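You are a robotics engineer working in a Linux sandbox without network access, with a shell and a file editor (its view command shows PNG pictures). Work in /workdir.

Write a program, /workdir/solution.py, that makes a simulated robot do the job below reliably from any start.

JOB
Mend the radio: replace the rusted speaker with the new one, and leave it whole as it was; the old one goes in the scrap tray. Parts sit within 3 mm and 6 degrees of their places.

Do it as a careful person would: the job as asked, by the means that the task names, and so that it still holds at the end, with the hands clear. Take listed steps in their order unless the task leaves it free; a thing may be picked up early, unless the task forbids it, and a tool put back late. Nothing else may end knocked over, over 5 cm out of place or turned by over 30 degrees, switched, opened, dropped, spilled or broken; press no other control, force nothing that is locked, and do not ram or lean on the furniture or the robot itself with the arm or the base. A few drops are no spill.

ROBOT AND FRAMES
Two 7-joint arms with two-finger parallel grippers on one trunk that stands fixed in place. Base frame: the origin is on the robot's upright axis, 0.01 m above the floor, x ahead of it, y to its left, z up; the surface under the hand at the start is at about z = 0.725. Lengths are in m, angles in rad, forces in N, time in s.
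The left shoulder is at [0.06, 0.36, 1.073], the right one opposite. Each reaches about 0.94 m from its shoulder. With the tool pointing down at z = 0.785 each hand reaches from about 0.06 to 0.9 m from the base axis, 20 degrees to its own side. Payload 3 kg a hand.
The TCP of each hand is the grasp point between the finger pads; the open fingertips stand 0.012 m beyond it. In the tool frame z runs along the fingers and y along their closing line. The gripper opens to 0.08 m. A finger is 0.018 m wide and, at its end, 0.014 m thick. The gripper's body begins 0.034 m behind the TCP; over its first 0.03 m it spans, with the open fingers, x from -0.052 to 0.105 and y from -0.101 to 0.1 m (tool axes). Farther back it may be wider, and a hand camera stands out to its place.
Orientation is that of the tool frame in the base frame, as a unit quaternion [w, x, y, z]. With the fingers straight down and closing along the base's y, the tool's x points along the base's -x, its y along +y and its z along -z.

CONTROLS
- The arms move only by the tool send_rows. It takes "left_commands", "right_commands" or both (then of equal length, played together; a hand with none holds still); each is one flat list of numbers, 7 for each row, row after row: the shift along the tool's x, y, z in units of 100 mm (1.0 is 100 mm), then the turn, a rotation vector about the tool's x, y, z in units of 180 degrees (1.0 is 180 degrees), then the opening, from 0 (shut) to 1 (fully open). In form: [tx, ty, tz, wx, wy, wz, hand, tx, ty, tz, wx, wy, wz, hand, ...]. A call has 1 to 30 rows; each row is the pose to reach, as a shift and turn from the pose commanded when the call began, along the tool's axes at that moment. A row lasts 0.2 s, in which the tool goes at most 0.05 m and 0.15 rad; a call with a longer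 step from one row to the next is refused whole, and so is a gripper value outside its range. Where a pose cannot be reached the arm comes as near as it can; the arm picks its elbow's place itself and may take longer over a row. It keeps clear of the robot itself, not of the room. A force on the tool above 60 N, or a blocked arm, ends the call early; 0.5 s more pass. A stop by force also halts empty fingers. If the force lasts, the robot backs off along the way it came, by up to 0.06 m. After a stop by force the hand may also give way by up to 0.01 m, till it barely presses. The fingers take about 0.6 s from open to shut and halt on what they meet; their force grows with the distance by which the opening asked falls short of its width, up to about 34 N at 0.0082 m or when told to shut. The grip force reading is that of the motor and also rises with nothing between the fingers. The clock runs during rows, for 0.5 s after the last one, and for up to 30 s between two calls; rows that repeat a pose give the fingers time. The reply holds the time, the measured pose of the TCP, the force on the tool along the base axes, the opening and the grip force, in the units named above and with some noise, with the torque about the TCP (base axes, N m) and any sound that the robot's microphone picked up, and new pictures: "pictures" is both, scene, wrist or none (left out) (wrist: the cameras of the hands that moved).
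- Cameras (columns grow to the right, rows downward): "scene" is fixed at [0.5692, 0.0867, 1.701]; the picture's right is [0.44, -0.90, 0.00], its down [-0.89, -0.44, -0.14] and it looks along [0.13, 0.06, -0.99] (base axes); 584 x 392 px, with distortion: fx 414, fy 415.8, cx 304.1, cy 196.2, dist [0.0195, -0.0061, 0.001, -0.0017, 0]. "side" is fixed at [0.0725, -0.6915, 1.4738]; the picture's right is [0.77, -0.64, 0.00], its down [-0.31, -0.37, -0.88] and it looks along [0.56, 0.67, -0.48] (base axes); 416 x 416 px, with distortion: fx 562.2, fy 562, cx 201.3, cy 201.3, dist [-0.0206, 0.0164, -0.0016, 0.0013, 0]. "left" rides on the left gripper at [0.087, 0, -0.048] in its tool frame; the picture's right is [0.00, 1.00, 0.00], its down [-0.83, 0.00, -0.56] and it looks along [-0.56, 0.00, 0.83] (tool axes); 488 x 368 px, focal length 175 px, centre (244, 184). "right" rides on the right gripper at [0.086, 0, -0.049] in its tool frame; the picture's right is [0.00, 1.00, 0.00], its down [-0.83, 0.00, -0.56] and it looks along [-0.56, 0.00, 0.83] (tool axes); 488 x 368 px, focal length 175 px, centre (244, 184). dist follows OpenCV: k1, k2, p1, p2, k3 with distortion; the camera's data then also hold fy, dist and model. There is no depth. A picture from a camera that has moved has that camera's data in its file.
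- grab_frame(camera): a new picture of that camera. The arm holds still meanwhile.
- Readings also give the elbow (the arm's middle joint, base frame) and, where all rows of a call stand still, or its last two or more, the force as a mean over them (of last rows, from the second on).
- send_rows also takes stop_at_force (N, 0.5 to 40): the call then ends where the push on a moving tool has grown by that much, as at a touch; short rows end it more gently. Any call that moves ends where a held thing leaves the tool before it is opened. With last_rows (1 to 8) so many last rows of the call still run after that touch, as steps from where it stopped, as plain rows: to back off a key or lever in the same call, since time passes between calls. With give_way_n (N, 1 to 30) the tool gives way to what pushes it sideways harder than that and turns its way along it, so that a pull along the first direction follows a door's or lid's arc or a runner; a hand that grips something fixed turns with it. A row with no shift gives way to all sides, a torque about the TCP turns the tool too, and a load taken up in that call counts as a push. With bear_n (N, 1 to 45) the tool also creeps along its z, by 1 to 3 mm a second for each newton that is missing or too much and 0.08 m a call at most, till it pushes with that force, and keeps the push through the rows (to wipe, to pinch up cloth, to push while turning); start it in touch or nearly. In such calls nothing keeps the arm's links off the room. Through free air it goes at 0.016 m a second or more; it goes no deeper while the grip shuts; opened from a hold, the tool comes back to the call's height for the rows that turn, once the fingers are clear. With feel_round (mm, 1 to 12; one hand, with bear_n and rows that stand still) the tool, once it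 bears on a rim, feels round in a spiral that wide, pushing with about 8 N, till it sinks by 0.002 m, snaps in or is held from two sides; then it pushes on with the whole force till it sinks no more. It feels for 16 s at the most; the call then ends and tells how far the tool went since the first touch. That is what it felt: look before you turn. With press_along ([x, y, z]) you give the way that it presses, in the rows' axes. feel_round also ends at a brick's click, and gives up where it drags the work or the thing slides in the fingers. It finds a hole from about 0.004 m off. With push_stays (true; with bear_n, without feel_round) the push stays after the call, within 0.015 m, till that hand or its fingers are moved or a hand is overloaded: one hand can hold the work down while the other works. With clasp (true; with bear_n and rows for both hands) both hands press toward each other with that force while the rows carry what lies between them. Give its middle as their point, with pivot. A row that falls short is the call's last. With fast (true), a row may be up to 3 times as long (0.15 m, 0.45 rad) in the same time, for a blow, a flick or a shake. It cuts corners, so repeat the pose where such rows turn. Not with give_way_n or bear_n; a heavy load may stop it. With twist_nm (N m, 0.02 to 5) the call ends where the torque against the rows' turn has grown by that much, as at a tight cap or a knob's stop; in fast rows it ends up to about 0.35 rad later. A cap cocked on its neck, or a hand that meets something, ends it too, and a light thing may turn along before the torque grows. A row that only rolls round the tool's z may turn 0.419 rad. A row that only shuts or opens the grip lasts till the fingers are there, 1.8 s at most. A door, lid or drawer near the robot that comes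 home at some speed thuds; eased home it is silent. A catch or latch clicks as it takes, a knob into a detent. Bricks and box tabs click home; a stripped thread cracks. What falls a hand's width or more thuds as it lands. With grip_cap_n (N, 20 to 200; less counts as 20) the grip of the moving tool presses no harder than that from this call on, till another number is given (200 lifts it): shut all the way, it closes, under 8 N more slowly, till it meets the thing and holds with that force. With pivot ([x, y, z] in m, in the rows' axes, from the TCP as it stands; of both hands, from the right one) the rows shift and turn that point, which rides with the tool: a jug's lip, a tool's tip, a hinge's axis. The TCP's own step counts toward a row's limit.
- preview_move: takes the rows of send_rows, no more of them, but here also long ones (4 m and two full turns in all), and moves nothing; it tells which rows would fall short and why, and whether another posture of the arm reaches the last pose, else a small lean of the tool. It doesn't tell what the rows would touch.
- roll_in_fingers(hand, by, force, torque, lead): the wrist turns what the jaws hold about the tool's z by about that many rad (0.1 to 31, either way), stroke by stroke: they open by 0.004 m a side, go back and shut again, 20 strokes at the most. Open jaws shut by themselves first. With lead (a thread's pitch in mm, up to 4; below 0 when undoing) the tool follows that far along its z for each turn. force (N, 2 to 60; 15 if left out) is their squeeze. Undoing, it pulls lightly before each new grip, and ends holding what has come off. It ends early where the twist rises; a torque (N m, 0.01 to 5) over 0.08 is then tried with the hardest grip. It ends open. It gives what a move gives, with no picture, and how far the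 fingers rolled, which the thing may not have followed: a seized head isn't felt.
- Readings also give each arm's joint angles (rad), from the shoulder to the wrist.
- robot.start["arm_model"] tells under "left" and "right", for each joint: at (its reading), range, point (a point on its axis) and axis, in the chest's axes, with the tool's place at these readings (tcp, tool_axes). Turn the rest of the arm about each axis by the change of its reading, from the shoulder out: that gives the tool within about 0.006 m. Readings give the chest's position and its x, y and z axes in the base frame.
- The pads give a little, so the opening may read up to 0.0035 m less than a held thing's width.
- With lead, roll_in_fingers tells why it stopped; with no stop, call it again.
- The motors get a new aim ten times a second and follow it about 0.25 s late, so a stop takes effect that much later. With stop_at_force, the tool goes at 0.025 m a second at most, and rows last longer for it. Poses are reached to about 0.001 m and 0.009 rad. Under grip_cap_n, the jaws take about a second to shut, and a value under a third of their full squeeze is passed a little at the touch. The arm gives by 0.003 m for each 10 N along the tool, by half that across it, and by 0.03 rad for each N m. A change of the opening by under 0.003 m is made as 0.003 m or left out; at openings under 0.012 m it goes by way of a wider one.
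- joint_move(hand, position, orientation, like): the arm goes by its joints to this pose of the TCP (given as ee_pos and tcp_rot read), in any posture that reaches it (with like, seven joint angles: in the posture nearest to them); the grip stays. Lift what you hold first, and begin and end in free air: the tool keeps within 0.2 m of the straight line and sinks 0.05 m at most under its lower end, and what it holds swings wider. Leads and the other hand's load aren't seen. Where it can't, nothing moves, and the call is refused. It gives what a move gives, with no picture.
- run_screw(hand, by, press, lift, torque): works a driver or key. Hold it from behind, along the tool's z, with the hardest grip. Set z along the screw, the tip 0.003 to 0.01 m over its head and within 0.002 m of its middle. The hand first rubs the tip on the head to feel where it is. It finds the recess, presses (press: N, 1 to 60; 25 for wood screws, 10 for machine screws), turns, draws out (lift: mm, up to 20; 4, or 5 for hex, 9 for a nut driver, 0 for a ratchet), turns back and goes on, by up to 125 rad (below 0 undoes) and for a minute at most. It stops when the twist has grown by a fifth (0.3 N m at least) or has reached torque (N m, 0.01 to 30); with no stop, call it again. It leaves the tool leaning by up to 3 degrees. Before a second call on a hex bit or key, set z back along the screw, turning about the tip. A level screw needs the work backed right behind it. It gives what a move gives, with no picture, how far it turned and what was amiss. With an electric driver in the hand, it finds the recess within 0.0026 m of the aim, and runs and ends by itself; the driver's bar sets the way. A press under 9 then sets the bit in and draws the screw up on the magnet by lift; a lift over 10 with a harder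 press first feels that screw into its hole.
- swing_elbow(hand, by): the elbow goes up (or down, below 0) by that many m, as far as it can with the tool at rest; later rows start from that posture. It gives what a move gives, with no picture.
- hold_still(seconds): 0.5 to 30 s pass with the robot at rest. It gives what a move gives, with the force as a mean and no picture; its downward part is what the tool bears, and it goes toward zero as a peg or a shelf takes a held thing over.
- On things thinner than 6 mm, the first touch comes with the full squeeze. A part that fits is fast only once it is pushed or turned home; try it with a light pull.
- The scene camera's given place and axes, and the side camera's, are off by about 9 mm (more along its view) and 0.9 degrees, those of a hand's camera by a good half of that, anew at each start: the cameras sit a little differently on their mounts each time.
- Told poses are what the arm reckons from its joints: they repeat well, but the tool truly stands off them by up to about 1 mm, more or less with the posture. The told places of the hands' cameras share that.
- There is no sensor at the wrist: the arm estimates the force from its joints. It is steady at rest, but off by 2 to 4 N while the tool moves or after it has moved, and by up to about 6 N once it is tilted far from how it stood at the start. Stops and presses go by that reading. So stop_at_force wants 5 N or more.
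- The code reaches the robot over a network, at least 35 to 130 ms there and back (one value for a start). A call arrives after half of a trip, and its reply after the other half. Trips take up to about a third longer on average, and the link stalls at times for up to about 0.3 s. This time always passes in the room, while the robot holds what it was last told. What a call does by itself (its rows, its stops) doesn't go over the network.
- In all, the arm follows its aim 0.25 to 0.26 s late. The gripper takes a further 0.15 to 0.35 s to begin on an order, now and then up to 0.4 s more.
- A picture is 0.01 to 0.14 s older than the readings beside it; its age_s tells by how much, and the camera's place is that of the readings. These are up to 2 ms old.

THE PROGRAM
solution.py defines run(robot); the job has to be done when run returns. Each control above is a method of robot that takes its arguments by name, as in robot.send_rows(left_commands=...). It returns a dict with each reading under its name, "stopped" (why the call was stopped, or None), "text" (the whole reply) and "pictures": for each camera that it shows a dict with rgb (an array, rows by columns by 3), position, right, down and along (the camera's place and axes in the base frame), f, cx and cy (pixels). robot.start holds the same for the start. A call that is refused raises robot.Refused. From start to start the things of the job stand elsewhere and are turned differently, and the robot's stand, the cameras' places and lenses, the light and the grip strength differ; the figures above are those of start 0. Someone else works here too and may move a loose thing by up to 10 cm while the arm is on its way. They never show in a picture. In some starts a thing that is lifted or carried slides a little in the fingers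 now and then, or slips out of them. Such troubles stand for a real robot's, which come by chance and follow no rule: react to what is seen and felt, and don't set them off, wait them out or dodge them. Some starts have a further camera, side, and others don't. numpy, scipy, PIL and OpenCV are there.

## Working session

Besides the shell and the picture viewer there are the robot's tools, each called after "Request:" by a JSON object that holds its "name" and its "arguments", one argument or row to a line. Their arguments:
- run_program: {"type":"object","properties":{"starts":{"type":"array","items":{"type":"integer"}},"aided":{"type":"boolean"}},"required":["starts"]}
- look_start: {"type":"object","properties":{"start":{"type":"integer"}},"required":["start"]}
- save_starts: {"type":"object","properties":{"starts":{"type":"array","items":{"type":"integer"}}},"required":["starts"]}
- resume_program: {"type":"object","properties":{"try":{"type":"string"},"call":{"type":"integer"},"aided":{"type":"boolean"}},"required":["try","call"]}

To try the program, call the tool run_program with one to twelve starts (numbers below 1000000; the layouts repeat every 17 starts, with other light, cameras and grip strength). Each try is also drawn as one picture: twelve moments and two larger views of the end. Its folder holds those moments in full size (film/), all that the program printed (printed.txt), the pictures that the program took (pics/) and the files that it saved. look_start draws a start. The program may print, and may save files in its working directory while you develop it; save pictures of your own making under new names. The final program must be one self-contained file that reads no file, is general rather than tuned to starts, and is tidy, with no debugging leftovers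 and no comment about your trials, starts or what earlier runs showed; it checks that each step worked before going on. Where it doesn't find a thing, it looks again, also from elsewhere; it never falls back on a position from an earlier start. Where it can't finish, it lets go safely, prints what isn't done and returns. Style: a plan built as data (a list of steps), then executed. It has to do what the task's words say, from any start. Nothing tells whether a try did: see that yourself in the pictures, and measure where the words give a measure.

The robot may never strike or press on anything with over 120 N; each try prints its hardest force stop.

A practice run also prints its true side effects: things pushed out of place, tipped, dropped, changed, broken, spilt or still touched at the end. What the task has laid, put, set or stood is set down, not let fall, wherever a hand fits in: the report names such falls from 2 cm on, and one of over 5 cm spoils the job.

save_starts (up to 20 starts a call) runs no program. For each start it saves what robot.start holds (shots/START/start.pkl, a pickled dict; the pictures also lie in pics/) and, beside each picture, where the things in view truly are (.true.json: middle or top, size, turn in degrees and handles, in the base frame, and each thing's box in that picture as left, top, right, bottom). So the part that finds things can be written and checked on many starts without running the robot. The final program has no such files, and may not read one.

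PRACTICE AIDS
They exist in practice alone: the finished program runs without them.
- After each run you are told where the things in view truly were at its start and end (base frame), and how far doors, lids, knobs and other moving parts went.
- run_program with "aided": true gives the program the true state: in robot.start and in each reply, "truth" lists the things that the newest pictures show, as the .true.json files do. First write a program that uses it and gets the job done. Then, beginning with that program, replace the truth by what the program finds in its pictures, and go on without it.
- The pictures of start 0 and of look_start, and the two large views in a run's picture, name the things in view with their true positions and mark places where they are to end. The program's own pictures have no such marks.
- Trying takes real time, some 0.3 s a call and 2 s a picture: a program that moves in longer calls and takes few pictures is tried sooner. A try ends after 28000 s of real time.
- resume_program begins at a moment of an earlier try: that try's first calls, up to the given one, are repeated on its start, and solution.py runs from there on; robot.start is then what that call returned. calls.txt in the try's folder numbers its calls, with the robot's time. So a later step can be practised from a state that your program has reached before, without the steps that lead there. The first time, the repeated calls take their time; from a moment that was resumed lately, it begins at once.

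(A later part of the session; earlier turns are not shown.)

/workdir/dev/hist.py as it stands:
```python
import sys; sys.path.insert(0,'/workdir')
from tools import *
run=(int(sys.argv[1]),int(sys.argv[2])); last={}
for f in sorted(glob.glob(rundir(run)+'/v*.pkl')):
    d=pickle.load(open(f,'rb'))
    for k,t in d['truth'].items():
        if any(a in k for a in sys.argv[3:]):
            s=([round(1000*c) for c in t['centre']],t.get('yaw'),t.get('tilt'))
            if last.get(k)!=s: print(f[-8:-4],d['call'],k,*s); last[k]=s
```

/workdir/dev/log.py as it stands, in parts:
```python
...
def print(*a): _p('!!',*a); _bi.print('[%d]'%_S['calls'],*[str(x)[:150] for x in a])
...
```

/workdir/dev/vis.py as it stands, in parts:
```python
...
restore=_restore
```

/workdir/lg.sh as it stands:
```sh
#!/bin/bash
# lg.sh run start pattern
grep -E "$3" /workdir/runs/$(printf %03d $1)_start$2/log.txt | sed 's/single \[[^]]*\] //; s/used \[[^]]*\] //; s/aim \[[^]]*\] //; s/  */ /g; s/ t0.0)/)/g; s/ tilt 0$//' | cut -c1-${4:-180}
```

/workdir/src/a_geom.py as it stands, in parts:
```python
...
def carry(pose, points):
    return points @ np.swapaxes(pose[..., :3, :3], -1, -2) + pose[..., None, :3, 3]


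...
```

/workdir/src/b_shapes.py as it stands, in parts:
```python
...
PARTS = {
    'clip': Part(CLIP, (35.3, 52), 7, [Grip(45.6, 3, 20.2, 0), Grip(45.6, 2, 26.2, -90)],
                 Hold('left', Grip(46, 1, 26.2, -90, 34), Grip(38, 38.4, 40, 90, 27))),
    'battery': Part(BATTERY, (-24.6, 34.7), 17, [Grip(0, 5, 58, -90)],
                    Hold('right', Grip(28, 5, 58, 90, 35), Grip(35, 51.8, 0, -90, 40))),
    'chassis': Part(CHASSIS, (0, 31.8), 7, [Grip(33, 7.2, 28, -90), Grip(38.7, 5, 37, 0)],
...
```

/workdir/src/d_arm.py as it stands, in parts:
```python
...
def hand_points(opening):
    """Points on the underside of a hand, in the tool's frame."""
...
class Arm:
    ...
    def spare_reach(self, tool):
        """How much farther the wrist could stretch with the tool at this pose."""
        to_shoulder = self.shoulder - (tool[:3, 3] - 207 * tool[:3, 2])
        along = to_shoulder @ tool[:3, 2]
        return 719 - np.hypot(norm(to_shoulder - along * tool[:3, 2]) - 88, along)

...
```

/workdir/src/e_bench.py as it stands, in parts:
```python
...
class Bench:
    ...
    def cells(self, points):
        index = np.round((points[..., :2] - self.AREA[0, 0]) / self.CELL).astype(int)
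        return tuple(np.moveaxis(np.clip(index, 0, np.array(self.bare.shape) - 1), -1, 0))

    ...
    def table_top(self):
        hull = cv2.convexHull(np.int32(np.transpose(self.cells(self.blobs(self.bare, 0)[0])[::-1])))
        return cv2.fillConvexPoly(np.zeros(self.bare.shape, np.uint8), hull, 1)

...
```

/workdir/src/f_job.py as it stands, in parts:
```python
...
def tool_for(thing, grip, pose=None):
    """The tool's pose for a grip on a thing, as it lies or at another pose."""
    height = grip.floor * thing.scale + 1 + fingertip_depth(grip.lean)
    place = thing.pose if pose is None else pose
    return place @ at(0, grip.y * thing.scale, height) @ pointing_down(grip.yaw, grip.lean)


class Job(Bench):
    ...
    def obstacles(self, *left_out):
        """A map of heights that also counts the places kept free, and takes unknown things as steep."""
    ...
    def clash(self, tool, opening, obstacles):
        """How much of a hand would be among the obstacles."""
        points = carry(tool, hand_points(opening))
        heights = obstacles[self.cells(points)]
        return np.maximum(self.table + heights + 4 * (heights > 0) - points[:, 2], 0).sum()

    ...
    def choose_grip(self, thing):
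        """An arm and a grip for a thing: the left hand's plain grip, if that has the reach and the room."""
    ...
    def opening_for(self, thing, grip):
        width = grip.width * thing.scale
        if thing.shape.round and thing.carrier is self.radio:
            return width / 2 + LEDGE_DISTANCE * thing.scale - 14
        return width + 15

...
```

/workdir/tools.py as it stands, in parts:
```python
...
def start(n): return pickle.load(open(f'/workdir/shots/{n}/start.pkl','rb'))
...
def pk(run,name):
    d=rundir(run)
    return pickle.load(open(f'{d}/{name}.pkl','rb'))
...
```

```bash
cd /workdir; ./lg.sh 29 104 '^ *3[0-3][0-9] .*(grasp|let_go|STEP)' ; ./lg.sh 29 104 'let_go|PLACES' 70; python3 dev/hist.py 29 109 retainer housing | tail -5; cd dev; python3 - <<'E'
from drops import *
job=restore(Job(type('F',(),dict(start=start(0)))),pk((29,104),'s305'))
t=job.things['can']; ob=job.obstacles(t); g=PARTS['can'].grips[0]; tool=tool_for(t,g)
print(job.choose_grip(t), job.clash(tool,job.opening_for(t,g),ob), job.left.spare_reach(tool))
im=cv2.applyColorMap(np.uint8(np.clip(ob*4,0,255)),cv2.COLORMAP_JET); im[job.table_top()==0]//=2
im[job.cells(carry(tool,hand_points(job.opening_for(t,g))))]=255
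cv2.imwrite('/workdir/tmp/a.png',cv2.resize(im[::-1,::-1][:160,50:350],None,fx=4,fy=4,interpolation=cv2.INTER_NEAREST))
print([ (j['range']) for j in start(0)['arm_model']['left']['joints']] if 'joints' in start(0)['arm_model']['left'] else start(0)['arm_model']['left'].keys())
E
```

```text
 301 let_go board (695.4 106.2 753.0 y-8.7) held at [ 0.78 0.29 -0.01 0.03 -0.02 0.17] push 1.2
 305 == STEP put in can t=457 real 354 cpu 15
 315 grasp can left (0, 1, 27.6, -90, 0) dw 0.5 off [0.59 0. 0.24]
 318 let_go can (638.1 249.7 736.6 y-9.2) held at [ 0. 0. -0.3 0.13 -0.61 -0. ] push -0.9
 330 grasp can left (0, 2.5, 33.8, 0, 0) dw 0.1 off [ 0.75 -0.45 -0.52]
 338 let_go can (695.8 106.0 754.9 y-8.7) held at [ 0.74 -0.46 0.11 0.15 -0.13 -0.15] push 1.2
 25 PLACES radio(692.0 104.0 736.6 y-9.2) battery(644.0 -32.0 736.6 y-
 39 let_go new speaker (613.1 97.0 736.6 y-9.2) held at [ 0. 0. -0.2 0
 53 let_go radio (692.5 104.4 736.6 y-9.1) held at [ 0. 0. 0.24 0.09 -
 93 let_go clip (645.3 345.6 736.6 y-9.4) held at [-0. 0. -0.63 0.42 -
 126 let_go battery (642.6 -30.0 736.6 y-9.0) held at [ 0. 0. -0.16 0.
 162 let_go chassis (694.0 530.6 736.6 y-9.0) held at [ 0. 0. 0.06 0.2
 177 let_go can (638.4 250.3 736.6 y-9.3) held at [ 0. 0. 0.34 0.27 -0
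 193 let_go board (783.1 513.4 736.6 y-9.1) held at [-0. 0. 0.11 0.39 
 208 let_go ring (629.8 193.5 736.6 y-9.1) held at [ 0. 0. 0.15 0.16 -
 229 let_go old speaker (744.2 357.1 740.6 y-0.0) held at [ 0. 0. -0.4
 251 let_go new speaker (691.0 78.4 739.5 y-9.0) held at [ 0.78 0.19 0
 275 let_go ring (691.5 78.4 743.4 y-8.8) held at [-0.13 0.68 -0.08 -0
 301 let_go board (695.4 106.2 753.0 y-8.7) held at [ 0.78 0.29 -0.01 
 318 let_go can (638.1 249.7 736.6 y-9.2) held at [ 0. 0. -0.3 0.13 -0
 338 let_go can (695.8 106.0 754.9 y-8.7) held at [ 0.74 -0.46 0.11 0.
 360 let_go chassis (695.4 106.6 767.3 y-8.7) held at [ 0.83 0.17 0.99
 392 let_go battery (689.8 83.0 770.1 y-8.9) held at [ 0.86 0.55 1.1 0
 422 let_go clip (699.8 141.0 786.8 y-9.0) held at [ 0.56 0.65 0.87 0.
 448 let_go radio (694.1 105.6 736.6 y-9.3) held at [ 0. -0. -0.08 0.4
 467 let_go radio (807.1 122.1 744.6 y-9.2) held at [ 0.16 0.68 -0.12 
v055 285 radio housing [673, 173, 772] -89.0 2
v056 287 speaker retainer [669, 142, 753] 156.0 180
v056 287 radio housing [672, 173, 771] -88.0 0
v057 290 radio housing [671, 173, 771] -88.0 0
v058 292 speaker retainer [669, 142, 753] 157.0 180
(<vis.Arm object at 0x7fe528a3c1a0>, Grip(y=0, floor=1, width=27.6, yaw=-90, lean=0)) 3.289606494293025 205.90802765577484
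dict_keys(['at', 'range', 'point', 'axis', 'slides', 'tcp', 'tool_axes'])
```

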